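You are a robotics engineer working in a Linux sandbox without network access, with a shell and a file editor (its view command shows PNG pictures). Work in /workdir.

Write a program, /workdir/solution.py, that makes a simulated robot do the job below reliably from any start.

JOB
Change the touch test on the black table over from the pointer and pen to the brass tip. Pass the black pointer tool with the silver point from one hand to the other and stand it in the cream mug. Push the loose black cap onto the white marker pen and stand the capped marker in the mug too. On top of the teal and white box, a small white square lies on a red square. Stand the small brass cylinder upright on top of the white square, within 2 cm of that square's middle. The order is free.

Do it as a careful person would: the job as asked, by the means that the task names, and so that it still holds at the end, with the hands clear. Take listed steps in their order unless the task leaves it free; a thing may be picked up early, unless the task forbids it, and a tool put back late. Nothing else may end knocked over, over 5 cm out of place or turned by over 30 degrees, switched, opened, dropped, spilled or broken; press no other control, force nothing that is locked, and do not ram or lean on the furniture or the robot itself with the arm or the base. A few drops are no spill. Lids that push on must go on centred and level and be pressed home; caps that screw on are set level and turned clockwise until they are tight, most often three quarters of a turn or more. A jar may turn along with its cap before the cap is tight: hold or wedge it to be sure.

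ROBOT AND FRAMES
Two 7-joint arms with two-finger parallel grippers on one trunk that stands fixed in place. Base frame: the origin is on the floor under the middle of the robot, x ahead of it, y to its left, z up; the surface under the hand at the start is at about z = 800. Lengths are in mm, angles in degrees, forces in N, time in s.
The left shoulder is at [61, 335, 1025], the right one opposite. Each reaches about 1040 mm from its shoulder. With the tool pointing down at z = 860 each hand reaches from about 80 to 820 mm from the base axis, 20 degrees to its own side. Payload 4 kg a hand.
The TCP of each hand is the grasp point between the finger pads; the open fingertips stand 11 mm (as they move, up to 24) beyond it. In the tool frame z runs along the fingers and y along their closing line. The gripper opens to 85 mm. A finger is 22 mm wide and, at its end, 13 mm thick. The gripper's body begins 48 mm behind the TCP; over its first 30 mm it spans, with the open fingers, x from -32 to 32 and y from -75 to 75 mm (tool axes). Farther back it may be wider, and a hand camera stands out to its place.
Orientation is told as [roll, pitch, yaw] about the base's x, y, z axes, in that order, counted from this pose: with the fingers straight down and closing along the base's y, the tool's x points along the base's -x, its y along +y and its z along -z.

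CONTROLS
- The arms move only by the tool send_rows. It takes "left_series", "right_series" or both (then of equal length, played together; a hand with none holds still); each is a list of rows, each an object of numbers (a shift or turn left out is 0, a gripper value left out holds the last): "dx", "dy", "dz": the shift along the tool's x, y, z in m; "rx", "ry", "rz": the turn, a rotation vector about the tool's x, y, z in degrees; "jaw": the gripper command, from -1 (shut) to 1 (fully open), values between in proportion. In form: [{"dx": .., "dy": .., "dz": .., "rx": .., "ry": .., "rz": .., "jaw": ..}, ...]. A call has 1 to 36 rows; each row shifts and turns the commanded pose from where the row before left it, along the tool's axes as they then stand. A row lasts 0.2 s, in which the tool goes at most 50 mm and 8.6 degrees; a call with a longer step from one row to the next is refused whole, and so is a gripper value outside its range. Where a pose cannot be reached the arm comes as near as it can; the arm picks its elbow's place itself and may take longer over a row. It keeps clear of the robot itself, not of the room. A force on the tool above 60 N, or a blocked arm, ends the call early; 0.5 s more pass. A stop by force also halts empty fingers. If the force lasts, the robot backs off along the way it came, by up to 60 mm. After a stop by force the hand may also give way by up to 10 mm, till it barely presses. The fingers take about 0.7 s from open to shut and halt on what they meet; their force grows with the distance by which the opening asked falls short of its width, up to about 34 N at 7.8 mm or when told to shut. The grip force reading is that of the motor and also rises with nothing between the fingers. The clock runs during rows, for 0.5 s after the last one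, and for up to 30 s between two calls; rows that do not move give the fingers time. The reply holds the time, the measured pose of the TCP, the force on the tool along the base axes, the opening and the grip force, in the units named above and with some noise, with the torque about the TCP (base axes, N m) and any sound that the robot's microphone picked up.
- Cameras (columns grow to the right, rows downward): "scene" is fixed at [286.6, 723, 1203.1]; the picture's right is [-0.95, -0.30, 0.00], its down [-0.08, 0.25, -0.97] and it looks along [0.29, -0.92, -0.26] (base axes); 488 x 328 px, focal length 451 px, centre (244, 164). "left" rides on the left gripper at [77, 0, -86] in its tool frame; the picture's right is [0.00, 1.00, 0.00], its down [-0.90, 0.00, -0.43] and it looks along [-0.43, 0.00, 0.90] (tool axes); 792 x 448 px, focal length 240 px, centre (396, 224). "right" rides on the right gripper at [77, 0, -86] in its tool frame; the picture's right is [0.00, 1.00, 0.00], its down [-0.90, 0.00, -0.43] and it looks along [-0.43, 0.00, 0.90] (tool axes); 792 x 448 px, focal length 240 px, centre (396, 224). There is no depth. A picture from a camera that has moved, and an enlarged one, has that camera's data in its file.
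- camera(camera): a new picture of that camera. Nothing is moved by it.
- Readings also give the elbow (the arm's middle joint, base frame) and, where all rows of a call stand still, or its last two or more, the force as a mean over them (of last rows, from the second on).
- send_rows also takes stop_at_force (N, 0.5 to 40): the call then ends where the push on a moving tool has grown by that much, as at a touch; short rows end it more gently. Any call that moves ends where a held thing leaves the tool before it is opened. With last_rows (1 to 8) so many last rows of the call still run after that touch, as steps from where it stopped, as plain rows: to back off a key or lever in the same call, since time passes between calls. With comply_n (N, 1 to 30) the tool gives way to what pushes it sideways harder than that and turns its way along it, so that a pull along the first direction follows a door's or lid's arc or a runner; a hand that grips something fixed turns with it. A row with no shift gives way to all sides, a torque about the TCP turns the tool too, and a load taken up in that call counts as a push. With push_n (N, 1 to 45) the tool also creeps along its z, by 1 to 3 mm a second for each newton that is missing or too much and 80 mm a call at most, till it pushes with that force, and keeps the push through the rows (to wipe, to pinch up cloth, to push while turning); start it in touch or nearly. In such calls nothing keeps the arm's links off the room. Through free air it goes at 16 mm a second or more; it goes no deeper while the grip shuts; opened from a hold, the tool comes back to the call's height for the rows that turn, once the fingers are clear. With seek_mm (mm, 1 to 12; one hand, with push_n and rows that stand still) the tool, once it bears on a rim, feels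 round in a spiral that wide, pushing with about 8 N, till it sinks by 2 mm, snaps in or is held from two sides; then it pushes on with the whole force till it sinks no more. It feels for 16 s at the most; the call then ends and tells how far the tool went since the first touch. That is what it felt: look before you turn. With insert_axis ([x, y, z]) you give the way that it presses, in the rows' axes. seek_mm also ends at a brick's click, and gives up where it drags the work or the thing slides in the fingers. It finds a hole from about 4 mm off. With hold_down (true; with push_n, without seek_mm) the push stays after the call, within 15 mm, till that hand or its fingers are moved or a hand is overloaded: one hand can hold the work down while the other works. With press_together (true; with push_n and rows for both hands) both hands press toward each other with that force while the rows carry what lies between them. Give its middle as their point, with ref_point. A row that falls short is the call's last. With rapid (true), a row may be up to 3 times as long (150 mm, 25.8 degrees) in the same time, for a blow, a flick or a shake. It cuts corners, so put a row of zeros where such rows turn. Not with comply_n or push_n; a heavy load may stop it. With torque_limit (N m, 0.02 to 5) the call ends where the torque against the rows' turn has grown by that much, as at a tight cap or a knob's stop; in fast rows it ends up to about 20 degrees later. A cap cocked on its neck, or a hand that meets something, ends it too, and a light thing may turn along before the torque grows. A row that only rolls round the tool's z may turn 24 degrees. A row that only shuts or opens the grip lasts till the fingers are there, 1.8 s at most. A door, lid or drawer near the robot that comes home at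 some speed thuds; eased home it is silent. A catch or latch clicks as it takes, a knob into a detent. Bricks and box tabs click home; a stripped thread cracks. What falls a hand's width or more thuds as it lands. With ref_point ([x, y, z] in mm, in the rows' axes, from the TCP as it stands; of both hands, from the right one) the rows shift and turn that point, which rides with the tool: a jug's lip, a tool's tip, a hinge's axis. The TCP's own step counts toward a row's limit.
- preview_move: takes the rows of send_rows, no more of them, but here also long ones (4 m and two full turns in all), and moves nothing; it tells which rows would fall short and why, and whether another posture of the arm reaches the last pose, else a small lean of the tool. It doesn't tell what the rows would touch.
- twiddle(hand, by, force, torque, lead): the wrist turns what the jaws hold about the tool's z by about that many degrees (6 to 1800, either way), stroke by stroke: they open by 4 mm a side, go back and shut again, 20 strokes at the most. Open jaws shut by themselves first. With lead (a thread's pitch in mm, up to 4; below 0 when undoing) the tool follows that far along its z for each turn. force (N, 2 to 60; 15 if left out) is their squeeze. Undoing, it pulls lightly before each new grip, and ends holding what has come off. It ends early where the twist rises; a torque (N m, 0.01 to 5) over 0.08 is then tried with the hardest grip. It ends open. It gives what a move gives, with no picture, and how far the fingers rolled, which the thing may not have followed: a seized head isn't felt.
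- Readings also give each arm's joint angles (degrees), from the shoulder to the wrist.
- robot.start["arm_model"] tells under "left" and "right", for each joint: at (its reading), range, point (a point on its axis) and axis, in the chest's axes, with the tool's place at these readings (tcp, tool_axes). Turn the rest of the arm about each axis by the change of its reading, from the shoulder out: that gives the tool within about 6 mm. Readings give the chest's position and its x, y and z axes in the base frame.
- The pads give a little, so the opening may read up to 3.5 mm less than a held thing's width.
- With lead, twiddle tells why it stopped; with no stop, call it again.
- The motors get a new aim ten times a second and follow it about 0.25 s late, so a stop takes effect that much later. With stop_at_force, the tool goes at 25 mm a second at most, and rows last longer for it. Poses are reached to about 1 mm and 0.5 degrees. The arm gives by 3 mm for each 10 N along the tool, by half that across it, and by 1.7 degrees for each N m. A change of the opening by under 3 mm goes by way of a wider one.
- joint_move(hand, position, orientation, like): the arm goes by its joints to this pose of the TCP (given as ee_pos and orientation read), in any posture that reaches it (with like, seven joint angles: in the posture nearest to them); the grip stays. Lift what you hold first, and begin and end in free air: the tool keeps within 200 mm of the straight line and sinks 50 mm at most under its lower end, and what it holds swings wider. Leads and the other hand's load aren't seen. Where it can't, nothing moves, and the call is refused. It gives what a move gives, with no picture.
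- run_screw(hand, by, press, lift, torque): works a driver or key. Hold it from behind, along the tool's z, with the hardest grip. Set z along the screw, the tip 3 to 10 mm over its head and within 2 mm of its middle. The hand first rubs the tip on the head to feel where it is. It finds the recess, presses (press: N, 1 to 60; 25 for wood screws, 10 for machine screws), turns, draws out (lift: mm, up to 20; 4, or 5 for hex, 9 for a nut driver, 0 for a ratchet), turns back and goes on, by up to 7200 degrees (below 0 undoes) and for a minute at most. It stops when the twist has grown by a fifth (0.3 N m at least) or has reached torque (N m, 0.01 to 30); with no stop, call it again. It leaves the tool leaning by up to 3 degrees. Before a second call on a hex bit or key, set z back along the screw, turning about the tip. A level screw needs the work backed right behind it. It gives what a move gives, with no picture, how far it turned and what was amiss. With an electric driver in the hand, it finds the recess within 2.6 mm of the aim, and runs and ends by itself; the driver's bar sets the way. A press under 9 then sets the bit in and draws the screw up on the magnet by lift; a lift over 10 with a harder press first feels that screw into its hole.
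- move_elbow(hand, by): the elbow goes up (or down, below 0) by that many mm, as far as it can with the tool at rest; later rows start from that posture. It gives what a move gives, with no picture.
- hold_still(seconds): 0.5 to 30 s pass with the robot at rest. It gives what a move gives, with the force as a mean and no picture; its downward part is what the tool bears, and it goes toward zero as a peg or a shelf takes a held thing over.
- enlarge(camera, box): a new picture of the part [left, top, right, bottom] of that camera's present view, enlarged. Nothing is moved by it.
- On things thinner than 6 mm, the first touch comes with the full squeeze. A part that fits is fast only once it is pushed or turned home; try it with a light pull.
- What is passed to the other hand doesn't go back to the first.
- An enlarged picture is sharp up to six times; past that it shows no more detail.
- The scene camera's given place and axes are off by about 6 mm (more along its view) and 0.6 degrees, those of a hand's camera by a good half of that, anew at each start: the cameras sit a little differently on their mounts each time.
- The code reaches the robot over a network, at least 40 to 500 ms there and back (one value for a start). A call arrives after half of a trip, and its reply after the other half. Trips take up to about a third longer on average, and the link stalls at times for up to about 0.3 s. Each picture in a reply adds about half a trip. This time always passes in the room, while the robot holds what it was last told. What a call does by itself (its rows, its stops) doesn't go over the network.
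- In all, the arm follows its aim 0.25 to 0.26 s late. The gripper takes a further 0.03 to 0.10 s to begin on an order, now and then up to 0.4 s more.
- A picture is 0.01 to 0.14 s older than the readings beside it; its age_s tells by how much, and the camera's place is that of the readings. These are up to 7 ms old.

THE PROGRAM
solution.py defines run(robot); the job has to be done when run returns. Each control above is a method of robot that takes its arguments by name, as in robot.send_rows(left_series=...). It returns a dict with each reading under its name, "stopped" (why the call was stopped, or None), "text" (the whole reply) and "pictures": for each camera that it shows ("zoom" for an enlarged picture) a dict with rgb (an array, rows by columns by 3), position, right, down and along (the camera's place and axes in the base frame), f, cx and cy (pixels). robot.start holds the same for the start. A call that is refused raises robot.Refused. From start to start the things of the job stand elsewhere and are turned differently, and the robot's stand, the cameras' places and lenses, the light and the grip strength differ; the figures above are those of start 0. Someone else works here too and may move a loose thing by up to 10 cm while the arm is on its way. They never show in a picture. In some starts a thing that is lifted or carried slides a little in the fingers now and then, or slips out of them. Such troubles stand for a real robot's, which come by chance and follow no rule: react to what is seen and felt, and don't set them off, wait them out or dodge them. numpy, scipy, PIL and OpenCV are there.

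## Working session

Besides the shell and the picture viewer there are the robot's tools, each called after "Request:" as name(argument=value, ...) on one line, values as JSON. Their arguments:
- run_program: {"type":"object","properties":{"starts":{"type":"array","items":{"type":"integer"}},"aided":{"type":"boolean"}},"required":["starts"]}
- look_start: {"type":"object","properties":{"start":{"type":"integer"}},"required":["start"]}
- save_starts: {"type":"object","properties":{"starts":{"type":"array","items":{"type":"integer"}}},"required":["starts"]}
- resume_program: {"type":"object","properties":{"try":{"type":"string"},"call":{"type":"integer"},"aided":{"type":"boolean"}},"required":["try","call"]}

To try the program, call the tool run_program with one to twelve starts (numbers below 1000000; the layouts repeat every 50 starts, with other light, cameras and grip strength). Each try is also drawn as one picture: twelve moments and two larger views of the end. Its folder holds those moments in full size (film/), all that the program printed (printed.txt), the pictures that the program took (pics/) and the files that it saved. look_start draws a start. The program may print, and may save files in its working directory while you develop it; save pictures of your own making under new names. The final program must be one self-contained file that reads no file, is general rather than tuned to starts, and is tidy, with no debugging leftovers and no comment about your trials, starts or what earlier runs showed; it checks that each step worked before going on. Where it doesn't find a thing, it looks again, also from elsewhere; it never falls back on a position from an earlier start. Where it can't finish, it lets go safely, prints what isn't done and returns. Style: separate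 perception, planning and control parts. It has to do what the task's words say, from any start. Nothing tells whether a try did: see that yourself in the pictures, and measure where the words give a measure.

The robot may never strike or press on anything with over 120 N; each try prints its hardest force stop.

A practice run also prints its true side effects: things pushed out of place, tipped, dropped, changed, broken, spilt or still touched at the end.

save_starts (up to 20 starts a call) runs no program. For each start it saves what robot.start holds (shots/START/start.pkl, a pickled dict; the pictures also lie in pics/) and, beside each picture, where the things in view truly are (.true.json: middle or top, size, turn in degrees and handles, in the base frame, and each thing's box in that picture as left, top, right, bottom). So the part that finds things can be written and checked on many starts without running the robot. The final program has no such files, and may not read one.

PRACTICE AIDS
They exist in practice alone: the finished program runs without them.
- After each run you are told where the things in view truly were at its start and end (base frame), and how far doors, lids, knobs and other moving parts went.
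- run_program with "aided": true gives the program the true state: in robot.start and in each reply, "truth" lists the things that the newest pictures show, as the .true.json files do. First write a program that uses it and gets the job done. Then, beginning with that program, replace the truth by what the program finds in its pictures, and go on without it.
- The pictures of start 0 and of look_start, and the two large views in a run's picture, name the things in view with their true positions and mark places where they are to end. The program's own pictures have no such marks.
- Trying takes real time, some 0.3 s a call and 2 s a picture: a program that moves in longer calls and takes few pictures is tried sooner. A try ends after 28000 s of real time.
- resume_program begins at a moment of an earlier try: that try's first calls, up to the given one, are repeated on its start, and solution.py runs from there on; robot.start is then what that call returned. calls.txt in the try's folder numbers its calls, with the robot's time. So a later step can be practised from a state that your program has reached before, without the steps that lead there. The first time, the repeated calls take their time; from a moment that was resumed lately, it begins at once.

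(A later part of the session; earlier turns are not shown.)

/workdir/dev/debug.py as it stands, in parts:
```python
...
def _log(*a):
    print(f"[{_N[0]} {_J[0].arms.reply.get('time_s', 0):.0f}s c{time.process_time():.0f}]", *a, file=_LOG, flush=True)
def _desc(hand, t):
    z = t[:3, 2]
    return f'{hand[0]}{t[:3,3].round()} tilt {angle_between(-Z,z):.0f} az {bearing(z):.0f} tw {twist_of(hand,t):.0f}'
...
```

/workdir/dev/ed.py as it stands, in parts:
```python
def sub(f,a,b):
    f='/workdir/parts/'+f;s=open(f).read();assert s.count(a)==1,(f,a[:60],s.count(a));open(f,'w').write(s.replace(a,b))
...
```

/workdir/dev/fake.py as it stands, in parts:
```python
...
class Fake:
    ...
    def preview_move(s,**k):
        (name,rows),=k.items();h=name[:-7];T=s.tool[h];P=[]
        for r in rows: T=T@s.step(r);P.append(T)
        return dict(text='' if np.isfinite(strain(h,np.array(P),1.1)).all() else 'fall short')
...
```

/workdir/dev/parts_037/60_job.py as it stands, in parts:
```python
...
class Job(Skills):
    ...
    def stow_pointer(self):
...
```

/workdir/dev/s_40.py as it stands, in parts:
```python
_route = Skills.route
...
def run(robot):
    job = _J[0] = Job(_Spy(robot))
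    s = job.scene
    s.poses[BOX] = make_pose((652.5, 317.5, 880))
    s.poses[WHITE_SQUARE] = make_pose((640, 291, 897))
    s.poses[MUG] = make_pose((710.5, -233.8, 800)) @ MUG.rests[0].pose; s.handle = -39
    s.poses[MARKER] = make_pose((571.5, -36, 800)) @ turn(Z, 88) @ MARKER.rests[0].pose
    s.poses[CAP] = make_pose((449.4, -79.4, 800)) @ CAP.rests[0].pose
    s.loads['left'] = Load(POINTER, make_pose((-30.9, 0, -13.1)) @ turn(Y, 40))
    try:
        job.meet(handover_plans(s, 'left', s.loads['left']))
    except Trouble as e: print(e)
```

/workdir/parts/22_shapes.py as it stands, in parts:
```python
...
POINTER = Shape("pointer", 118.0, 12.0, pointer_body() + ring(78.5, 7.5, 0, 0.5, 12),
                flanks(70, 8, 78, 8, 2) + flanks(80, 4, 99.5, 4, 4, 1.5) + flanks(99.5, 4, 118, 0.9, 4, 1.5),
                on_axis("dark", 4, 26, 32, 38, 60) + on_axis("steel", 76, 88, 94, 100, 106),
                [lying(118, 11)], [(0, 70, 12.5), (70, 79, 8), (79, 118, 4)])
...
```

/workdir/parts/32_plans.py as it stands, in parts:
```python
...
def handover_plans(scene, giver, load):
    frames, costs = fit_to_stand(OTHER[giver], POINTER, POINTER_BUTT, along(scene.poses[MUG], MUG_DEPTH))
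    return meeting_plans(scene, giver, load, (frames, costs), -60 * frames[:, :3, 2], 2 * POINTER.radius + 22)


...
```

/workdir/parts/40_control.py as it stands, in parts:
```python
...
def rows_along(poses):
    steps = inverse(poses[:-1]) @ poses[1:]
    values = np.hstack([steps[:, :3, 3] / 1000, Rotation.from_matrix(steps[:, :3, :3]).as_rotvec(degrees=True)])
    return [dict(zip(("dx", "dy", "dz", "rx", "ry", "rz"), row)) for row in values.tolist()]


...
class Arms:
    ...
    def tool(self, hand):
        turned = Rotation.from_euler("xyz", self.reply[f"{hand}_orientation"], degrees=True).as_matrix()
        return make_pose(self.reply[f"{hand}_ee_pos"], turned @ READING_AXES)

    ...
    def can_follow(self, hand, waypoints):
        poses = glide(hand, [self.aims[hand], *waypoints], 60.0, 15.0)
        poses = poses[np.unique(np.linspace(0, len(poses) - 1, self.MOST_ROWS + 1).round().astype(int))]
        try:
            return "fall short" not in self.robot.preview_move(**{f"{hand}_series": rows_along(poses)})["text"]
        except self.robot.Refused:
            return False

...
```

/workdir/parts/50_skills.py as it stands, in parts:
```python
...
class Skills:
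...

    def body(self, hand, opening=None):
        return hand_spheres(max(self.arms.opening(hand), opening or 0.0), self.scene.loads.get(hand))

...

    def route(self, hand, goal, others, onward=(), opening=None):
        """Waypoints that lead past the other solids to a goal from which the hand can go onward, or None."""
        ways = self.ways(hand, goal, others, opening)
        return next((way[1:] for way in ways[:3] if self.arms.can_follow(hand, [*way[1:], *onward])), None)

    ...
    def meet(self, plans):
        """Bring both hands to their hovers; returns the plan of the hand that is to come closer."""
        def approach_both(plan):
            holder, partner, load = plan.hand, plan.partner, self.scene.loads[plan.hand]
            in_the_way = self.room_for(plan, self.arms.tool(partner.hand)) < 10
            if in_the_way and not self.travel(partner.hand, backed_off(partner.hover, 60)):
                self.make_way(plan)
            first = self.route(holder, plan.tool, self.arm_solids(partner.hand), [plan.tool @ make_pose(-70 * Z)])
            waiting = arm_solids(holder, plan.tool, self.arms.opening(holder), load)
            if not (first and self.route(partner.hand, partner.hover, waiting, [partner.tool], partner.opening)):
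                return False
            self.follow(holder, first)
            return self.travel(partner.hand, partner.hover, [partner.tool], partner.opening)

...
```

```bash
cd /workdir && cat parts/60_job.py
```

```text
# ======================================================================================
# The job
# ======================================================================================

LEAST_IN_MUG_SCORE = {POINTER: 0.12, CAPPED: 0.17}
SQUARE_TOLERANCE = 12.0
ROUNDS, TRIES, MOST_KNOCKS = 5, 3, 2
NOT_DONE = {POINTER: "the pointer is not passed over and standing in the mug",
            CAPPED: "the marker is not capped and standing in the mug",
            BRASS: "the brass cylinder is not standing on the white square"}


def exists(plans, limit=9.0):
    return any(plan.cost < limit for plan in itertools.islice(plans, 1))


class Job(Skills):
    """The three tasks. Each goes on from the present state, so that it can be called again after trouble."""

    def __init__(self, robot):
        super().__init__(robot)
        self.receiver = None
        self.capped = False
        self.blocked_spots = []
        self.front_down = {}    # which way round each thing has been carried to the mug

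    def take_stock(self):
        views = self.survey()
        self.recognise(BOX, views, BOX_AREA)
        self.find(BOX)
        self.recognise(WHITE_SQUARE, views, around(self.scene.poses[BOX][:3, 3], 150))
        for shape in (MUG, MARKER, POINTER, BRASS, CAP):
            self.recognise(shape, views, WORK_AREA)

    def free_hands(self, *needed):
        for hand, load in list(self.scene.loads.items()):
            if load.shape not in needed:
                self.set_aside(hand)

    # The mug

    def mug_floor(self):
        self.find(MUG)
        return along(self.scene.poses[MUG], MUG_DEPTH)

    def mug_plans(self, hand, load):
        goals, costs = mug_goals(self.scene, load, self.blocked_spots)
        return put_plans(self.scene, hand, self.arms.tool(hand), load, goals, costs, MUG_DEPTH + 35)

    def check_mug(self, shape):
        """Look into the mug from several sides; returns whether a thing stands in it."""
        top, wides, views = self.mug_floor() + (MUG_DEPTH + 20) * Z, [], []
        for _ in range(4):
            hand = self.peer_at(top, used=[view.eye for view in wides], slant=38)
            wides.append(self.eyes.wide(hand))
            views += self.eyes.close(wides[-1], outline_points(MUG, self.scene.poses[MUG]), 50.0)
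            if len(views) < 2:
                continue
            self.confirm(MUG, wides[-2:])
            pose, score = fit_in_mug(shape, self.scene.poses[MUG], views[-2:], self.front_down[shape])
            if score > LEAST_IN_MUG_SCORE[shape]:
                self.scene.poses[shape] = pose
                self.scene.last_seen.pop(shape, None)
                self.placed.add(shape)
                return True
        return False

    def stand_in_mug(self, shape, hands, ends, helpers=()):
        floor = self.mug_floor()
        if shape in self.front_down and shape in self.scene.last_seen:
            self.attempt(self.find, shape)
            if shape not in self.scene.poses and self.check_mug(shape):
                return
        hand = self.take(shape, hands, lambda h: fit_to_stand(h, shape, ends, floor),
                         lambda h, load: exists(self.mug_plans(h, load)), helpers)
        load = self.scene.loads[hand]
        self.front_down[shape] = load.grip[2, 2] > 0
        plan = self.bring_over(hand, MUG, lambda: self.mug_plans(hand, load))
        short = self.lower(plan)
        foot = along(self.held_pose(hand), shape.length * self.front_down[shape])
        self.recognise(MUG, [self.eyes.wide(OTHER[hand])], around(self.mug_floor(), 120))
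        if short > 12 or np.linalg.norm((foot - self.mug_floor())[:2]) > MUG_BORE:
            self.blocked_spots.append(foot)
            self.arms.move(hand, [plan.hover])
            raise Trouble(f"the {shape.name} did not go down into the mug")
        self.let_go(plan)
        self.blocked_spots.clear()
        self.scene.forget(shape)
        if not self.check_mug(shape):
            raise Trouble(f"the {shape.name} is not to be seen in the mug")

    def stow_pointer(self):
        self.free_hands(POINTER)
        self.mug_floor()
        if self.receiver is None:
            hands = [self.first_hand[POINTER]] if POINTER in self.first_hand else HANDS
            giver = self.take(POINTER, hands, lambda _: POINTER_FRONT,
                              lambda hand, load: exists(handover_plans(self.scene, hand, load)))
            load = self.take_over_pointer(giver)
            self.receiver = OTHER[giver]
            self.hand_on(giver, load)
        self.stand_in_mug(POINTER, [self.receiver], POINTER_BUTT)

    def cap_grasps(self, hand):
        """Grasps of the cap's closed end with which the capped marker can be stood in the mug."""
        frames, costs = CAP_END
        return frames, fit_to_stand(hand, CAPPED, (seated(0.0) @ frames, costs), self.mug_floor())[1]

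    def can_be_capped(self, cap, hand, marker):
        """Whether a marker is held with its nib toward the hand's camera and within the cap's reach."""
        return marker.grip[0, 2] > 0.75 and exists(capping_plans(self.scene, hand, marker, cap))

    def find_cap_mouth(self):
        """Look at one end of the cap to see whether it is the open one."""
        cap = self.scene.poses[CAP]
        hand = self.peer_at(CAP.middle(cap), facing=cap[:3, 2])
        views = self.look(hand, CAP, cap)
        self.confirm(CAP, views)
        cap = self.scene.poses[CAP]
        facing = cap if (views[0].eye - CAP.middle(cap)) @ cap[:3, 2] > 0 else cap @ CAP.reversal
        self.scene.poses[CAP] = facing if shows_mouth(facing, views[-1]) else facing @ CAP.reversal

    def choose_cap_hand(self):
        def effort(hand):
            ways = (self.ways_to_take(CAP, [hand], self.cap_grasps),
                    self.ways_to_take(MARKER, [OTHER[hand]], lambda _: MARKER_MIDDLE))
            return sum(next((plan.cost for plan in way), 20.0) for way in ways)

        held = self.scene.holder(CAP) or OTHER.get(self.scene.holder(MARKER))
        if held:
            return held
        self.find(MARKER)
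        return min(HANDS, key=effort)

    def stow_marker(self):
        self.free_hands(MARKER, CAP, CAPPED)
        if not self.capped:
            if self.scene.holder(CAP) is None:
                self.find(CAP)
                if CAP in self.first_hand or abs(self.scene.poses[CAP][2, 2]) < 0.9:
                    self.find_cap_mouth()
            cap_hand = self.choose_cap_hand()
            marker_hand = OTHER[cap_hand]
            self.take(CAP, [cap_hand], self.cap_grasps,
                      lambda _, load: load.grip[2, 2] > 0.1 and load.is_firm(), [marker_hand])
            self.take(MARKER, [marker_hand], lambda _: MARKER_MIDDLE,
                      functools.partial(self.can_be_capped, self.scene.loads[cap_hand]), [cap_hand])
            if self.scene.holder(CAP) is None:
                return
            load = self.put_cap_on(marker_hand)
            self.capped = True
            self.hand_on(marker_hand, load)
        self.stand_in_mug(CAPPED, HANDS, CAPPED_END)

    # The white square

    def square_plans(self, hand, load):
        return put_plans(self.scene, hand, self.arms.tool(hand), load, *square_goals(self.scene), 35)

    def brass_is_set(self):
        if BRASS not in self.scene.poses:
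            return False
        brass, square = self.scene.poses[BRASS], self.scene.poses[WHITE_SQUARE]
        offset = BRASS.middle(brass) - square[:3, 3] - BRASS.length / 2 * Z
        return abs(brass[2, 2]) > 0.95 and abs(offset[2]) < 3 and np.linalg.norm(offset) < SQUARE_TOLERANCE

    def check_square(self):
        """Look whether the brass cylinder stands on the white square."""
        square = self.scene.poses[WHITE_SQUARE][:3, 3]
        self.scene.poses[BRASS] = make_pose(square) @ BRASS.rests[0].pose
        self.placed.discard(BRASS)
        hand = self.peer_at(square + 20 * Z, slant=45)
        views = self.look(hand, BRASS, self.scene.poses[BRASS])
        self.confirm(BRASS, views)
        self.confirm(WHITE_SQUARE, views)
        if self.brass_is_set():
            self.placed.add(BRASS)

    def set_brass(self):
        self.free_hands(BRASS)
        self.find(WHITE_SQUARE)
        if self.scene.holder(BRASS) is None:
            self.find(BRASS)
        if not self.brass_is_set():
            square = self.scene.poses[WHITE_SQUARE][:3, 3]
            hand = self.take(BRASS, HANDS, lambda h: fit_to_stand(h, BRASS, BRASS_TOP, square),
                             lambda h, load: exists(self.square_plans(h, load)))
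            plan = self.bring_over(hand, WHITE_SQUARE, lambda: self.square_plans(hand, self.scene.loads[hand]))
            if abs(self.lower(plan)) > 8:
                self.arms.move(hand, [plan.hover])
                raise Trouble("the brass cylinder did not come down on the white square")
            self.let_go(plan)
        self.check_square()

    # The whole

    def attempt(self, step, *arguments):
        try:
            step(*arguments)
        except (Trouble, Knock, self.arms.robot.Refused) as trouble:
            self.note_losses()
            print("Trouble:", trouble)

    def release(self, hand):
        """Set down whatever a hand still holds, if need be right where the hand is."""
        self.attempt(self.set_aside, hand)
        if self.scene.loads.pop(hand, None):
            tool = self.arms.tool(hand)
            self.arms.feel(hand, shifted(tool, (TABLE_Z - tool[2, 3]) * Z), 3.0)
            self.arms.set_opening(hand, self.arms.opening(hand) + 20)
            self.back_off(hand)

    def work_through(self):
        """Do the tasks in turn and come back to those that fail; a filled mug could bar the way to the cylinder."""
        tasks = {BRASS: self.set_brass, POINTER: self.stow_pointer, CAPPED: self.stow_marker}
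        for round_number in range(ROUNDS):
            for shape, task in tasks.items():
                for _ in range(TRIES):
                    if shape not in self.placed and self.arms.knocks < MOST_KNOCKS:
                        self.attempt(task)
                self.attempt(self.free_hands)
                if shape not in self.placed:
                    self.attempt(self.regroup)
            if self.arms.knocks >= MOST_KNOCKS:
                break
            if round_number == 0:
                self.placed.discard(BRASS)    # it is looked at again once the other work is over

    def do(self):
        self.attempt(self.take_stock)
        if BOX in self.scene.poses:
            self.work_through()
        for hand in HANDS:
            self.attempt(self.release, hand)
        for hand in HANDS:
            self.attempt(self.go_home, hand)
        missing = [report for shape, report in NOT_DONE.items() if shape not in self.placed]
        print("Not done: " + "; ".join(missing) if missing else "Done.")


def run(robot):
    Job(robot).do()
```

```bash
cd /workdir && cat parts/40_control.py; sed -n 66,74p runs/039_start40/calls.txt | cut -c1-300; sed -n 2p runs/041_start40/log.txt; cat runs/039_start40/printed.txt
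```

```text
# ======================================================================================
# Control
# ======================================================================================

class Trouble(Exception):
    """A step did not go as planned."""


class NoWay(Trouble):
    """None of the plans for a step can be carried out."""


class Knock(Exception):
    """A hand ran into something."""


def rows_along(poses):
    steps = inverse(poses[:-1]) @ poses[1:]
    values = np.hstack([steps[:, :3, 3] / 1000, Rotation.from_matrix(steps[:, :3, :3]).as_rotvec(degrees=True)])
    return [dict(zip(("dx", "dy", "dz", "rx", "ry", "rz"), row)) for row in values.tolist()]


def jaw_for(opening):
    return float(np.clip(2 * opening / FULL_OPENING - 1, -1, 1))


class Arms:
    """The two arms: their latest readings and the poses that they were last told to go to."""

    MOST_ROWS = 36
    LOSS_LAG = 4    # rows that pass before the loss of a load stops a hand
    STILL = {"dx": 0.0}

    def __init__(self, robot):
        self.robot, self.reply = robot, robot.start
        self.aims = {hand: self.tool(hand) for hand in HANDS}
        self.just_passed = dict(self.aims)
        self.sounds, self.knocks = "", 0

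    def tool(self, hand):
        turned = Rotation.from_euler("xyz", self.reply[f"{hand}_orientation"], degrees=True).as_matrix()
        return make_pose(self.reply[f"{hand}_ee_pos"], turned @ READING_AXES)

    def opening(self, hand):
        return float(self.reply[f"{hand}_gripper_width"])

    def force(self, hand):
        return np.array(self.reply.get(f"{hand}_mean force", self.reply[f"{hand}_ft_force"]), float)

    def elbow(self, hand):
        return np.array(self.reply[f"{hand}_elbow"], float)

    def send(self, paths, opening=None, pause=1, **options):
        """Take one or both hands through poses and pause for some rows; returns why they stopped early, or None."""
        paths = {hand: np.array([self.aims[hand], *path]) for hand, path in paths.items()}
        series = {hand: rows_along(path) for hand, path in paths.items()}
        if opening is not None:
            for rows in series.values():
                rows[0]["jaw"] = jaw_for(opening)
        length = max(map(len, series.values())) + pause
        for start in range(0, length, self.MOST_ROWS):
            part = {f"{hand}_series": (rows + [self.STILL] * length)[:length][start:start + self.MOST_ROWS]
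                    for hand, rows in series.items()}
            self.reply = self.robot.send_rows(**part, **options)
            self.sounds += "".join(line for line in self.reply["text"].splitlines() if line.startswith("heard"))
            if self.reply["stopped"]:
                break
        stopped = self.reply["stopped"]
        for hand, path in paths.items():
            misses = distance_between(path, self.tool(hand))
            self.aims[hand] = path[-1] if misses[-1] < 15 and not stopped else self.tool(hand)
            self.just_passed[hand] = path[max(np.argmin(misses) - (self.LOSS_LAG if stopped else 1), 0)]
        if "passed its limit" in str(stopped):
            self.knocks += 1
            raise Knock(stopped)
        return stopped

    def path(self, hand, waypoints, step=35.0):
        return glide(hand, [self.aims[hand], *waypoints], step)[1:]

    def can_follow(self, hand, waypoints):
        poses = glide(hand, [self.aims[hand], *waypoints], 60.0, 15.0)
        poses = poses[np.unique(np.linspace(0, len(poses) - 1, self.MOST_ROWS + 1).round().astype(int))]
        try:
            return "fall short" not in self.robot.preview_move(**{f"{hand}_series": rows_along(poses)})["text"]
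        except self.robot.Refused:
            return False

    def move(self, hand, waypoints, opening=None, step=15.0):
        stopped = self.send({hand: self.path(hand, waypoints, step)}, opening)
        if stopped or distance_between(self.tool(hand), waypoints[-1]) > 25:
            raise Trouble(f"the {hand} hand did not get through: {stopped or 'it fell short'}")

    def settle(self, hand, goal):
        """Take out what is left between the hand and its goal."""
        for _ in range(2):
            if distance_between(self.tool(hand), goal, lever=40.0) > 1.5:
                self.aims[hand] = self.tool(hand)
                self.move(hand, [goal])

    def feel(self, hand, goal, force, gently=0.0):
        """Go slowly and straight to a goal, most slowly for the last mm; returns whether something was met."""
        way = goal[:3, 3] - self.aims[hand][:3, 3]
        almost = shifted(goal, -unit(way) * min(gently, np.linalg.norm(way)))
        path = [*self.path(hand, [almost], 5.0), *glide(hand, [almost, goal], 1.6)[1:]]
        return bool(self.send({hand: path}, stop_at_force=force))

    def nudge(self, hand, by):
        self.send({hand: [shifted(self.aims[hand], by)]}, pause=3)

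    def set_opening(self, hand, opening):
        self.send({hand: [self.aims[hand]]}, opening)

    def unwind(self, hand):
        """Bring an arm whose shoulder is much twisted into a plain elbow-up posture; its hand must be in free air."""
        angles, reply = self.reply[f"{hand}_joint angles"], self.reply
        if abs(angles[2]) > 40:
            swivel = -SIDE[hand] * bearing(along(self.tool(hand), -WRIST_TO_TCP) - SHOULDER[hand])
            like = [float(swivel), 15, 0, angles[3], 0, angles[5], angles[6]]
            with contextlib.suppress(self.robot.Refused):
                self.reply = self.robot.joint_move(hand=hand, position=reply[f"{hand}_ee_pos"],
                                                   orientation=reply[f"{hand}_orientation"], like=like)
            self.aims[hand] = self.tool(hand)

    def wait(self):
        self.reply = self.robot.hold_still(seconds=0.8)


class Eyes:
    """The two hand cameras."""

    def __init__(self, arms):
        self.arms = arms
        self.mount_errors = {hand: np.eye(4) for hand in HANDS}
        self.latest = {}

    def view(self, hand, picture):
        view = View(picture, hand, {h: (self.arms.tool(h), self.arms.opening(h)) for h in HANDS})
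        view.correct(self.mount_errors[hand])
        return view

    def wide(self, hand):
        self.latest[hand] = self.view(hand, self.arms.robot.camera(camera=hand)["pictures"][hand])
        return self.latest[hand]

    def is_current(self, view):
        """Whether this is a wide view from where its camera still is."""
        hand = view.hand
        return view is self.latest.get(hand) and distance_between(view.hands[hand][0], self.arms.tool(hand)) < 1

    def close(self, wide, points, margin=15.0):
        """An enlarged view round these points, as a list that is empty if the wide view does not hold them."""
        size = np.array(wide.rgb.shape[1::-1])
        pixels = wide.project(points)
        pixels = pixels[np.all((pixels > 0) & (pixels < size), -1)]
        if len(pixels) < 0.4 * len(points):
            return []
        needed = np.ptp(pixels, axis=0) + 2 * margin / wide.pixel_size(points.mean(0))
        extent = size * np.clip(np.max(needed / size), 1 / 5, 1)
        corner = np.clip((pixels.min(0) + pixels.max(0) - extent) / 2, 0, size - extent)
        box = np.concatenate([corner, corner + extent]).round().astype(int).tolist()
        return [self.view(wide.hand, self.arms.robot.enlarge(camera=wide.hand, box=box)["pictures"]["zoom"])]


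66 136.1 s send_rows
67 139.4 s send_rows
68 141.1 s send_rows
69 141.4 s camera
70 143.6 s send_rows
71 145.3 s preview_move
72 146.0 s preview_move
73 146.3 s preview_move
74 146.7 s preview_move
[2 140s c2]   preview: right hand would fall short: row 6, 7, 8, 9 (row 6: the arm would meet the other arm; short by 38.0 mm and 4.0 degrees; no clear posture reaches the last pose from here; it does with the tool turned by [27.0, -10.0, 9.0] degrees about the base axes)
Trouble: the left hand did not get through: stopped in row 5 (left hand): the held thing left the tool; the commanded pose is now the measured one
Trouble: the left hand did not get through: stopped in row 5 (left hand): the held thing left the tool; the commanded pose is now the measured one
Trouble: the left hand did not get through: stopped in row 12 (left hand): the held thing left the tool; the commanded pose is now the measured one
Trouble: no way was found to get there
Trouble: no way was found to get there
Trouble: no way was found to get there
Trouble: the left hand did not get through: stopped in row 36 (left hand): the held thing left the tool; the commanded pose is now the measured one
Trouble: the left hand did not get through: stopped in row 9 (left hand): the held thing left the tool; the commanded pose is now the measured one
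Trouble: no way was found to get there
Trouble: no way was found to get there
Trouble: no way was found to get there
Trouble: the left hand did not get through: stopped in row 6 (left hand): the held thing left the tool; the commanded pose is now the measured one
Trouble: no way was found to get there
Trouble: no way was found to get there
Trouble: no way was found to get there
Trouble: no way was found to get there
Trouble: no way was found to get there
Trouble: no way was found to get there
Trouble: no way was found to get there
Trouble: no way was found to get there
Trouble: no way was found to get there
Not done: the pointer is not passed over and standing in the mug
```

```bash
cd /workdir && cat dev/debug.py dev/build.sh; ls runs/041_start40/film runs/039_start40 | head -40
```

```text
# ---------------------------------------------------------------- development logging
import pickle, time, traceback
np.set_printoptions(precision=1, suppress=True, linewidth=250)
_LOG = open('log.txt', 'a')
_J = [None]
_DUMP = []
_NAMES = {'pointer': 'black pointer tool', 'marker': 'white marker pen', 'capped marker': 'white marker pen', 'cap': 'black marker cap',
          'brass cylinder': 'brass test cylinder', 'mug': 'mug', 'box': 'teal and white box', 'white square': 'white square'}
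_T = {}
_N = [0]
def _log(*a):
    print(f"[{_N[0]} {_J[0].arms.reply.get('time_s', 0):.0f}s c{time.process_time():.0f}]", *a, file=_LOG, flush=True)
def _desc(hand, t):
    z = t[:3, 2]
    return f'{hand[0]}{t[:3,3].round()} tilt {angle_between(-Z,z):.0f} az {bearing(z):.0f} tw {twist_of(hand,t):.0f}'
def _gd(g):
    return f'o{g[:3,3]} ax{np.degrees(np.arctan2(g[0,2],g[2,2])):.1f}'
class _Spy:
    def __init__(self, robot):
        self._r, self.start, self.Refused = robot, robot.start, robot.Refused
    def __getattr__(self, name):
        f = getattr(self._r, name)
        def call(**k):
            r = f(**k); _N[0] += 1
            for t in r.get('truth') or []: _T[t['name']] = t
            ex = [l for l in r['text'].split('\n') if l and not l.startswith(('left_', 'right_', 'chest', 'time_s')) and 'allow' not in l]
            if name == 'preview_move':
                if 'fall short' in r['text']: _log('  preview:', r['text'][:230].replace('\n', ' '))
            elif name not in ('camera', 'enlarge'):
                _J[0].arms.reply = r
                for h in HANDS:
                    if h + '_series' in k or k.get('hand') == h:
                        t = _J[0].arms.tool(h)
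                        _log('   ', name[:4], len(k.get(h + '_series', [])), k.get('stop_at_force', ''), _desc(h, t), 'w', r[h + '_gripper_width'], r[h + '_grip_force'], 'F', r[h + '_ft_force'],
                             'q', np.round(r[h + '_joint angles']).astype(int).tolist(), 'de', int(np.linalg.norm(elbow_and_wrist(h, t)[0] - r[h + '_elbow'])), r['stopped'] or '', ex or '')
            return r
        return call
def _wrap(cls, name, before=None, after=None):
    f = getattr(cls, name)
    def g(self, *a, **k):
        if before: before(self, *a, **k)
        try:
            r = f(self, *a, **k)
        except Trouble as e:
            if not getattr(e, 'seen', 0): e.seen = 1; _log('TROUBLE in', name, e)
            raise
        if after: after(self, r, *a, **k)
        return r
    setattr(cls, name, g)
def _nm(a): return ' '.join(x.name if isinstance(x, Shape) else x for x in a if isinstance(x, (Shape, str)))
for _n in 'shove pick lay_down bring_over take_over_pointer check_square put_cap_on press_cap aim_cap watch go_home let_go hand_on stow_pointer stow_marker set_brass check_mug confirm find lower'.split():
    if hasattr(Job, _n):
        _wrap(Job, _n, None if _n in ('find', 'go_home', 'confirm') else (lambda n: lambda s, *a, **k: _log(n, _nm(a)))(_n))
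def _rec(s, r, shape, views, area, doubt=0):
    t = _T.get(_NAMES[shape.name]); p = s.scene.poses.get(shape)
    sc = None if p is None else round(fit_resting(shape, p, views, 0.3, 1.0)[1], 2)
    _log('  recognise', shape.name, r, sc, None if p is None else (shape.middle(p), round(float(bearing(p[:3, 2]))), round(p[2, 2])), t and (t['centre'], t['yaw'], t['tilt']))
    if not r: _dump('rec', shape=shape.name, views=views, area=area, pose=p, truth=t)
_wrap(Job, 'recognise', after=_rec)
def _dump(kind, views, **k):
    vs = [dict(png=cv2.imencode('.png', v.rgb)[1], f=v.f, cx=v.cx, cy=v.cy, pose=v.pose, hand=v.hand, hands=v.hands) for v in views]
    with open('dump.pkl', 'ab') as f: pickle.dump(dict(kind=kind, n=_N[0], views=vs, **k), f)
_fit_held = fit_held
def fit_held(shape, grip, views, holder):
    g, s = _fit_held(shape, grip, views, holder)
    t = _T.get(_NAMES[shape.name]); w = _J[0].arms.tool(holder) @ g
    _log('  held', shape.name, holder, len(views), f'{s:.2f}', _gd(grip), '->', _gd(g), '| mid', along(w, 64.5 if shape is CAPPED else shape.length / 2), f'tilt {angle_between(w[:3,2], Z):.1f}', t and (t['centre'], t['yaw'], t['tilt']))
    _dump('held', views, shape=shape.name, grip=grip, fit=g, score=s, holder=holder, truth=t)
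    return g, s
_fit_in_mug = fit_in_mug
def fit_in_mug(shape, mug, views, fd):
    p, s = _fit_in_mug(shape, mug, views, fd)
    t = _T.get(_NAMES[shape.name])
    _log('  in mug', shape.name, f'{s:.2f}', along(p, 64.5 if shape is CAPPED else shape.length / 2), f'tilt {angle_between(p[:3,2], Z):.1f}', t and (t['centre'], t['yaw'], t['tilt']))
    _dump('mug', views, shape=shape.name, mug=mug, fit=p, score=s, truth=t)
    return p, s
_wrap(Job, 'approach', lambda s, p: _log('  plan', f'{p.cost:.1f}', _desc(p.hand, p.tool), p.opening, '' if p.grip is None else _gd(p.grip)))
def run(robot):
    job = _J[0] = Job(_Spy(robot))
    for t in robot.start.get('truth') or []: _T[t['name']] = t
    try:
        job.do()
    except Exception:
        _log(traceback.format_exc()); print(traceback.format_exc()[-600:])
    _log('END', [s.name for s in job.placed]); print('placed', len(job.placed), 'calls', _N[0], 'cpu', int(time.process_time()))
#!/bin/bash
cd /workdir
if [ "$1" = final ]; then cat parts/*.py > solution.py; else cat parts/*.py dev/debug.py $1 > solution.py; fi
python3 -m pyflakes solution.py 2>/dev/null | head; python3 -c "import ast;ast.parse(open('solution.py').read())"; wc -l solution.py
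runs/039_start40:
calls.txt
film
film.png
pics
printed.txt
solution.py

runs/041_start40/film:
00_0s.png
01_30s.png
02_49s.png
03_61s.png
04_72s.png
05_82s.png
06_88s.png
07_99s.png
08_111s.png
09_128s.png
10_143s.png
11_158s.png
```

```bash
cd /workdir && cp -r parts dev/parts_039 && cd dev && cat ed.py && cat > e1.py <<'EOF'
from ed import *
sub('40_control.py', '''    def can_follow(self, hand, waypoints):
        poses =''', '''    def can_follow(self, hand, waypoints, alone=False):
        """Whether the robot can take a hand along waypoints; alone leaves the other arm out of account."""
        poses =''')
sub('40_control.py', '''            return "fall short" not in self.robot.preview_move(**{f"{hand}_series": rows_along(poses)})["text"]
        except self.robot.Refused:
            return False
''', '''            verdict = self.robot.preview_move(**{f"{hand}_series": rows_along(poses)})["text"]
        except self.robot.Refused:
            return False
        return "fall short" not in verdict or (alone and "meet the other arm" in verdict)
''')
sub('50_skills.py', '''    def route(self, hand, goal, others, onward=(), opening=None):''', '''    def route(self, hand, goal, others, onward=(), opening=None, alone=False):''')
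sub('50_skills.py', '''[*way[1:], *onward])), None)''', '''[*way[1:], *onward], alone)), None)''')
sub('50_skills.py', '''            if not (first and self.route(partner.hand, partner.hover, waiting, [partner.tool], partner.opening)):
                return False
''', '''            if not (first and self.route(partner.hand, partner.hover, waiting, [partner.tool], partner.opening,
                                         alone=True)):    # the holder is not yet where it will be
                return False
''')
EOF
python3 e1.py && cd .. && diff -r parts dev/parts_039 | head -40
python3 - <<'EOF'
s=open('/workdir/dev/s_40.py').read()
s=s.replace("opening=None):\n    w = _route(self, hand, goal, others, onward, opening)","opening=None, alone=False):\n    w = _route(self, hand, goal, others, onward, opening, alone)")
s=s.replace("    try:\n        job.meet(handover_plans(s, 'left', s.loads['left']))","    _log('now', _desc('left', job.arms.tool('left')), _desc('right', job.arms.tool('right')))\n    job.first_hand[POINTER]='left'\n    try:\n        job.stow_pointer(); print('placed', [x.name for x in job.placed])")
open('/workdir/dev/s_40.py','w').write(s)
EOF
dev/build.sh dev/s_40.py
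```

```text
def sub(f,a,b):
    f='/workdir/parts/'+f;s=open(f).read();assert s.count(a)==1,(f,a[:60],s.count(a));open(f,'w').write(s.replace(a,b))
def between(f,a,b,new):
    """replace from the start of a up to (not including) b"""
    f='/workdir/parts/'+f;s=open(f).read();assert s.count(a)==1,(f,a,s.count(a));i=s.index(a);j=len(s) if b is None else s.index(b,i+len(a));open(f,'w').write(s[:i]+new+s[j:])
diff -r parts/40_control.py dev/parts_039/40_control.py
81,82c81
<     def can_follow(self, hand, waypoints, alone=False):
<         """Whether the robot can take a hand along waypoints; alone leaves the other arm out of account."""
---
>     def can_follow(self, hand, waypoints):
86c85
<             verdict = self.robot.preview_move(**{f"{hand}_series": rows_along(poses)})["text"]
---
>             return "fall short" not in self.robot.preview_move(**{f"{hand}_series": rows_along(poses)})["text"]
89d87
<         return "fall short" not in verdict or (alone and "meet the other arm" in verdict)
diff -r parts/50_skills.py dev/parts_039/50_skills.py
51c51
<     def route(self, hand, goal, others, onward=(), opening=None, alone=False):
---
>     def route(self, hand, goal, others, onward=(), opening=None):
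54c54
<         return next((way[1:] for way in ways[:3] if self.arms.can_follow(hand, [*way[1:], *onward], alone)), None)
---
>         return next((way[1:] for way in ways[:3] if self.arms.can_follow(hand, [*way[1:], *onward])), None)
459,460c459
<             if not (first and self.route(partner.hand, partner.hover, waiting, [partner.tool], partner.opening,
<                                          alone=True)):    # the holder is not yet where it will be
---
>             if not (first and self.route(partner.hand, partner.hover, waiting, [partner.tool], partner.opening)):
2486 solution.py
```

Request:
resume_program(try="039_start40", call=70)

```text
start 40: the program ran to its end; ended at 200 s after 33 calls; force stops 0; side effects: brass pin tipped; pointer is still touched; picture: runs/042_start40/film.png
truly, at the start (base frame, mm): black pointer tool middle [953.0, 9.0, 811.0], turned 24.0 degrees; mug middle [725.0, -245.0, 847.0], turned -39.0 degrees; white marker pen middle [572.0, -36.0, 808.0], turned -2.0 degrees; brass test cylinder middle [527.0, 54.0, 820.0], turned -21.0 degrees; white square middle [640.0, 290.0, 894.0], turned 0.0 degrees; black marker cap middle [449.0, -80.0, 821.0], turned 0.0 degrees; red test square middle [640.0, 290.0, 886.0], turned 0.0 degrees; lamp head middle [648.0, 385.0, 1375.0], turned to 0.0 degrees (shut -25.0, open 25.0)
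truly, at the end (base frame, mm): black pointer tool middle [719.0, -215.0, 995.0], turned -158.0 degrees; mug middle [725.0, -245.0, 847.0], turned -39.0 degrees; white marker pen middle [572.0, -36.0, 808.0], turned -2.0 degrees; brass test cylinder middle [520.0, -36.0, 813.0], turned 6.0 degrees; white square middle [640.0, 290.0, 894.0], turned 0.0 degrees; black marker cap middle [449.0, -80.0, 821.0], turned 0.0 degrees; big black cable coil middle [987.0, -158.0, 856.0], turned 0.0 degrees; red test square middle [640.0, 290.0, 886.0], turned 0.0 degrees; camera lead middle [828.0, 289.0, 1028.0]; teal and white box middle [653.0, 317.0, 840.0], turned -1.0 degrees
truly, parts that move: lamp head turns from -25 (shut) to 25 (open) degrees: 0 at the start, 0 to 0 on the way, 0 at the end; lamp swivel foot turns from -60 (shut) to 60 (open) degrees: 0 at the start, 0 to 0 on the way, 0 at the end
the pointer did not go down into the mug
```

```bash
cd /workdir && cut -c1-250 runs/042_start40/log.txt
```

```text
[0 140s c1] now l[909.   4. 875.] tilt 50 az 0 tw 0 r[ 466. -302.  950.] tilt 15 az 30 tw 30
[0 140s c1] stow_pointer 
[0 140s c2] take_over_pointer left
[1 140s c3]   route l[420. 100. 910.] tilt 60 az -100 tw 60 ['l[431. 160. 945.] tilt 60 az -100 tw 60'] True [36.8, 71.0, 31.5, 39.6, -3.2, 28.6, -35.8] strain [0. 0.]
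[2 140s c3]   preview: right hand would fall short: row 6, 7, 8, 9 (row 6: the arm would meet the other arm; short by 38.0 mm and 4.0 degrees; no clear posture reaches the last pose from here; it does with the tool turned by [27.0, -10.0, 9.0] degree
[2 140s c3]   route r[376.  60. 999.] tilt 36 az 44 tw 75 ['r[401.  84. 950.] tilt 36 az 44 tw 75'] True [0.2, 11.6, 2.9, 115.1, -13.0, 41.3, 41.4] strain [0.1 0. ]
[3 150s c3]     send 36  l[420. 100. 910.] tilt 60 az -100 tw 60 w 23.7 29.4 F [-0.3, 0.1, 0.2] q [-11, 41, -8, 114, -61, 65, -9] de 27  
[4 151s c3]     send 1  l[420. 100. 910.] tilt 60 az -100 tw 60 w 23.7 30.1 F [-1.6, -1.4, -0.4] q [-10, 41, -8, 114, -60, 65, -9] de 31  
[5 151s c3]   route r[376.  60. 999.] tilt 36 az 44 tw 75 ['r[401.  84. 950.] tilt 36 az 44 tw 75'] True [0.2, 11.6, 2.9, 115.1, -13.0, 41.3, 41.4] strain [0.1 0. ]
[6 155s c3]     send 10  r[ 375.   62. 1004.] tilt 36 az 44 tw 75 w 46.5 0.1 F [-0.5, -0.3, -0.1] q [46, 10, -11, 116, 24, 20, -1] de 14  
[10 155s c5]   held pointer left 2 0.47 o[-30.9   0.  -13.1] ax40.0 -> o[-30.    1.3  -7.6] ax41.8 | mid [418.1  73.  884.4] tilt 157.5 None
[11 160s c5]     send 2  r[377.  55. 999.] tilt 36 az 48 tw 74 w 46.5 0.0 F [0.5, 0.8, 0.4] q [40, 10, -14, 118, 18, 17, 6] de 18  
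[12 161s c5]     send 2  r[378.  54. 994.] tilt 37 az 47 tw 74 w 46.5 0.1 F [0.6, 0.4, -0.1] q [43, 10, -11, 119, 22, 16, 2] de 16  
[13 165s c5]     send 15 4.0 r[402.  79. 945.] tilt 37 az 47 tw 74 w 46.5 0.1 F [0.3, -0.7, 0.1] q [51, 19, -1, 118, 29, 7, -6] de 6  
[14 166s c5]     send 2  r[402.  80. 948.] tilt 36 az 47 tw 74 w 46.5 0.0 F [0.0, -0.4, -0.4] q [49, 19, -3, 118, 28, 9, -5] de 9  
[15 168s c5]     send 2  r[401.  80. 947.] tilt 36 az 47 tw 74 w 24.3 30.2 F [-2.1, 2.0, -0.2] q [49, 19, -3, 118, 28, 9, -4] de 9  
[15 168s c5] hand_on left
[16 170s c5]     send 2  l[421. 100. 910.] tilt 60 az -100 tw 60 w 42.0 0.1 F [0.4, -0.4, 0.8] q [-10, 41, -8, 113, -60, 65, -10] de 29  
[17 172s c5]     send 6  l[431. 158. 946.] tilt 60 az -100 tw 60 w 42.0 0.0 F [1.3, 0.9, 0.6] q [-16, 37, -5, 109, -53, 75, -14] de 19  
[17 172s c5] bring_over right mug
[17 172s c5]   plan 1.5 r[ 712. -231.  931.] tilt 42 az 30 tw 30 40.0 
[18 172s c5]   route r[ 712. -231. 1053.] tilt 42 az 30 tw 30 ['r[ 712. -231.  931.] tilt 42 az 30 tw 30'] True [49.1, 18.7, -3.3, 117.5, 28.0, 8.7, -4.7] strain [0. 0.]
[19 179s c5]     send 28  r[ 713. -232. 1053.] tilt 42 az 30 tw 30 w 24.2 30.0 F [-0.6, -0.7, -0.8] q [-17, 28, -25, 86, -12, 31, 37] de 58  
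[19 179s c5] watch left
[20 179s c6]   route l[ 623.  -67. 1069.] tilt 68 az -60 tw 60 [] True [-15.9, 37.2, -4.9, 108.9, -53.4, 74.7, -13.9] strain [0.1]
[21 183s c6]     send 9  l[ 625.  -67. 1068.] tilt 67 az -60 tw 60 w 85.4 0.0 F [1.1, 0.5, 0.7] q [8, 31, -17, 100, -103, 31, 10] de 44  
[25 183s c7]   held pointer right 2 0.46 o[ 8.7  1.2 16.5] ax-49.8 -> o[ 5.7  1.1 19.9] ax-49.8 | mid [ 722.7 -230.   983.9] tilt 171.6 None
[27 183s c8]   recognise mug True 0.65 (array([ 710.2, -222.1,  847.5]), 0, -1) None
[27 183s c8]   plan 0.2 r[ 712. -220.  936.] tilt 42 az 31 tw 29 40.0 
[28 183s c8]   route r[ 712. -220. 1058.] tilt 42 az 31 tw 29 ['r[ 712. -220.  936.] tilt 42 az 31 tw 29'] True [-16.8, 28.3, -25.3, 85.7, -12.2, 31.3, 36.6] strain [0. 0.]
[29 190s c8]     send 2  r[ 713. -222. 1058.] tilt 42 az 32 tw 29 w 24.2 29.8 F [-0.2, -0.9, -0.9] q [-16, 28, -26, 84, -13, 33, 36] de 60  
[29 190s c8] lower 
[30 192s c8]     send 2  r[ 713. -219. 1059.] tilt 42 az 32 tw 29 w 24.2 30.4 F [-0.4, -0.3, -1.2] q [-16, 28, -26, 84, -13, 33, 35] de 57  
[31 196s c8]     send 36 3.0 r[ 713. -218.  969.] tilt 42 az 32 tw 30 w 24.2 29.5 F [0.3, -0.2, 0.0] q [-18, 35, -28, 93, -13, 19, 40] de 79 stopped in row 20 (right hand): the force on the tool changed by as much as was asked; the commanded pose now
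[32 196s c9]   recognise mug True 0.48 (array([ 711. , -224.3,  847.5]), 0, -1) None
[33 199s c9]     send 7  r[ 712. -221. 1059.] tilt 42 az 31 tw 29 w 24.2 30.0 F [0.2, 0.0, 0.7] q [-16, 28, -26, 85, -13, 32, 35] de 58  
[33 199s c9] TROUBLE in stow_pointer the pointer did not go down into the mug
```

View /workdir/runs/042_start40/film.png

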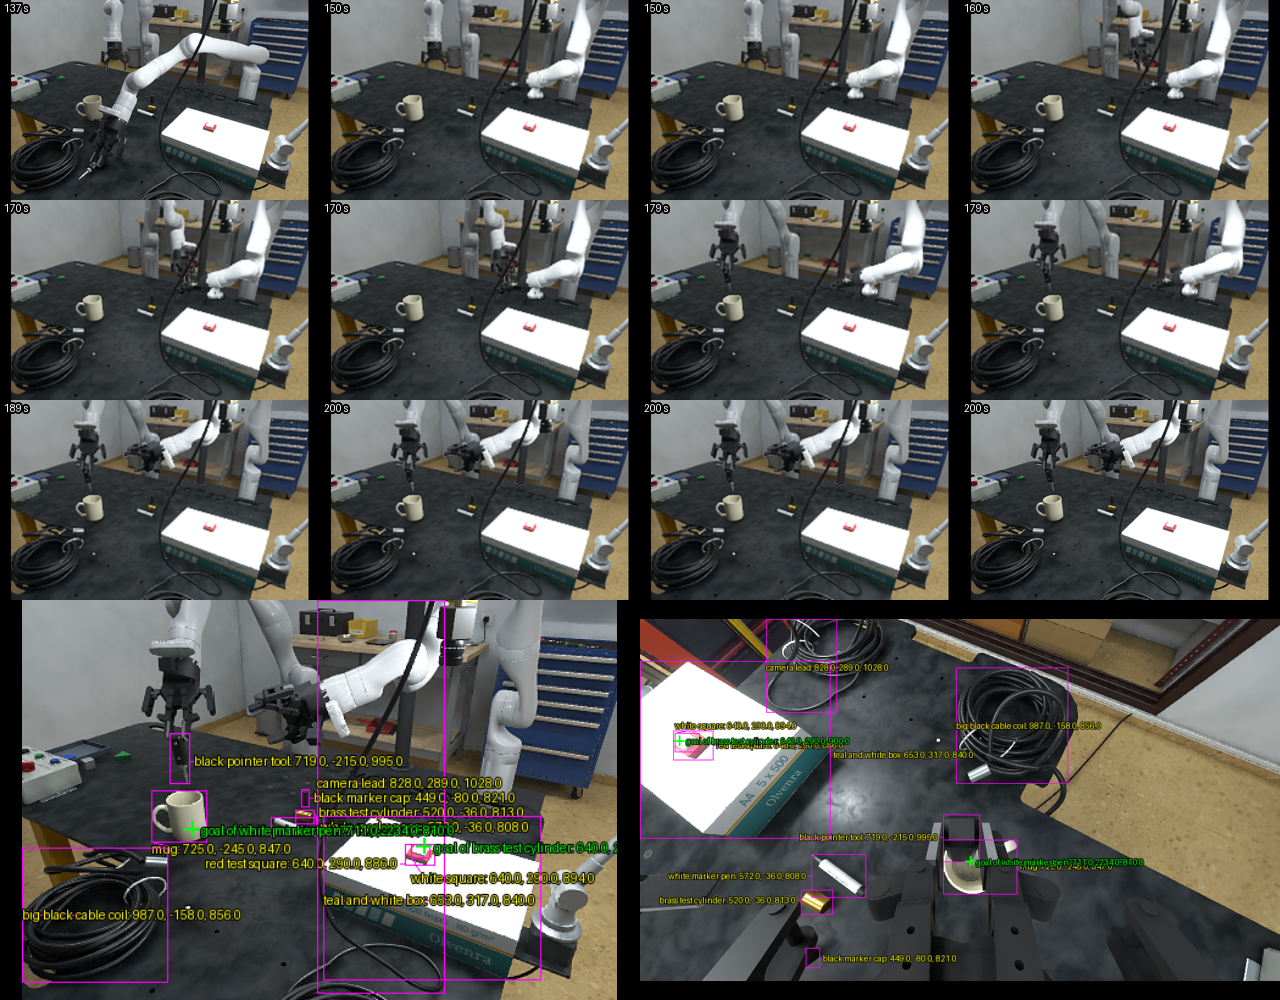

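```bash
cd /workdir && dev/build.sh final && awk 'length>120' solution.py | wc -l && cp solution.py dev/solution_043.py && ls runs | sed 's/.*start//' | sort -n | uniq | tr '\n' ' '
```

```text
2379 solution.py
0
0 1 2 3 4 5 6 7 8 9 10 11 12 13 14 15 16 17 18 19 20 21 22 23 24 25 26 27 28 29 30 31 32 33 34 35 36 37 38 39 40 41 42 43 44 45 46 47 48 49 53 55 56 60 62 67 73 78 100 101 102 104 107 108 109 111 112 113 114 115 116 117 118 119 120 151 
```

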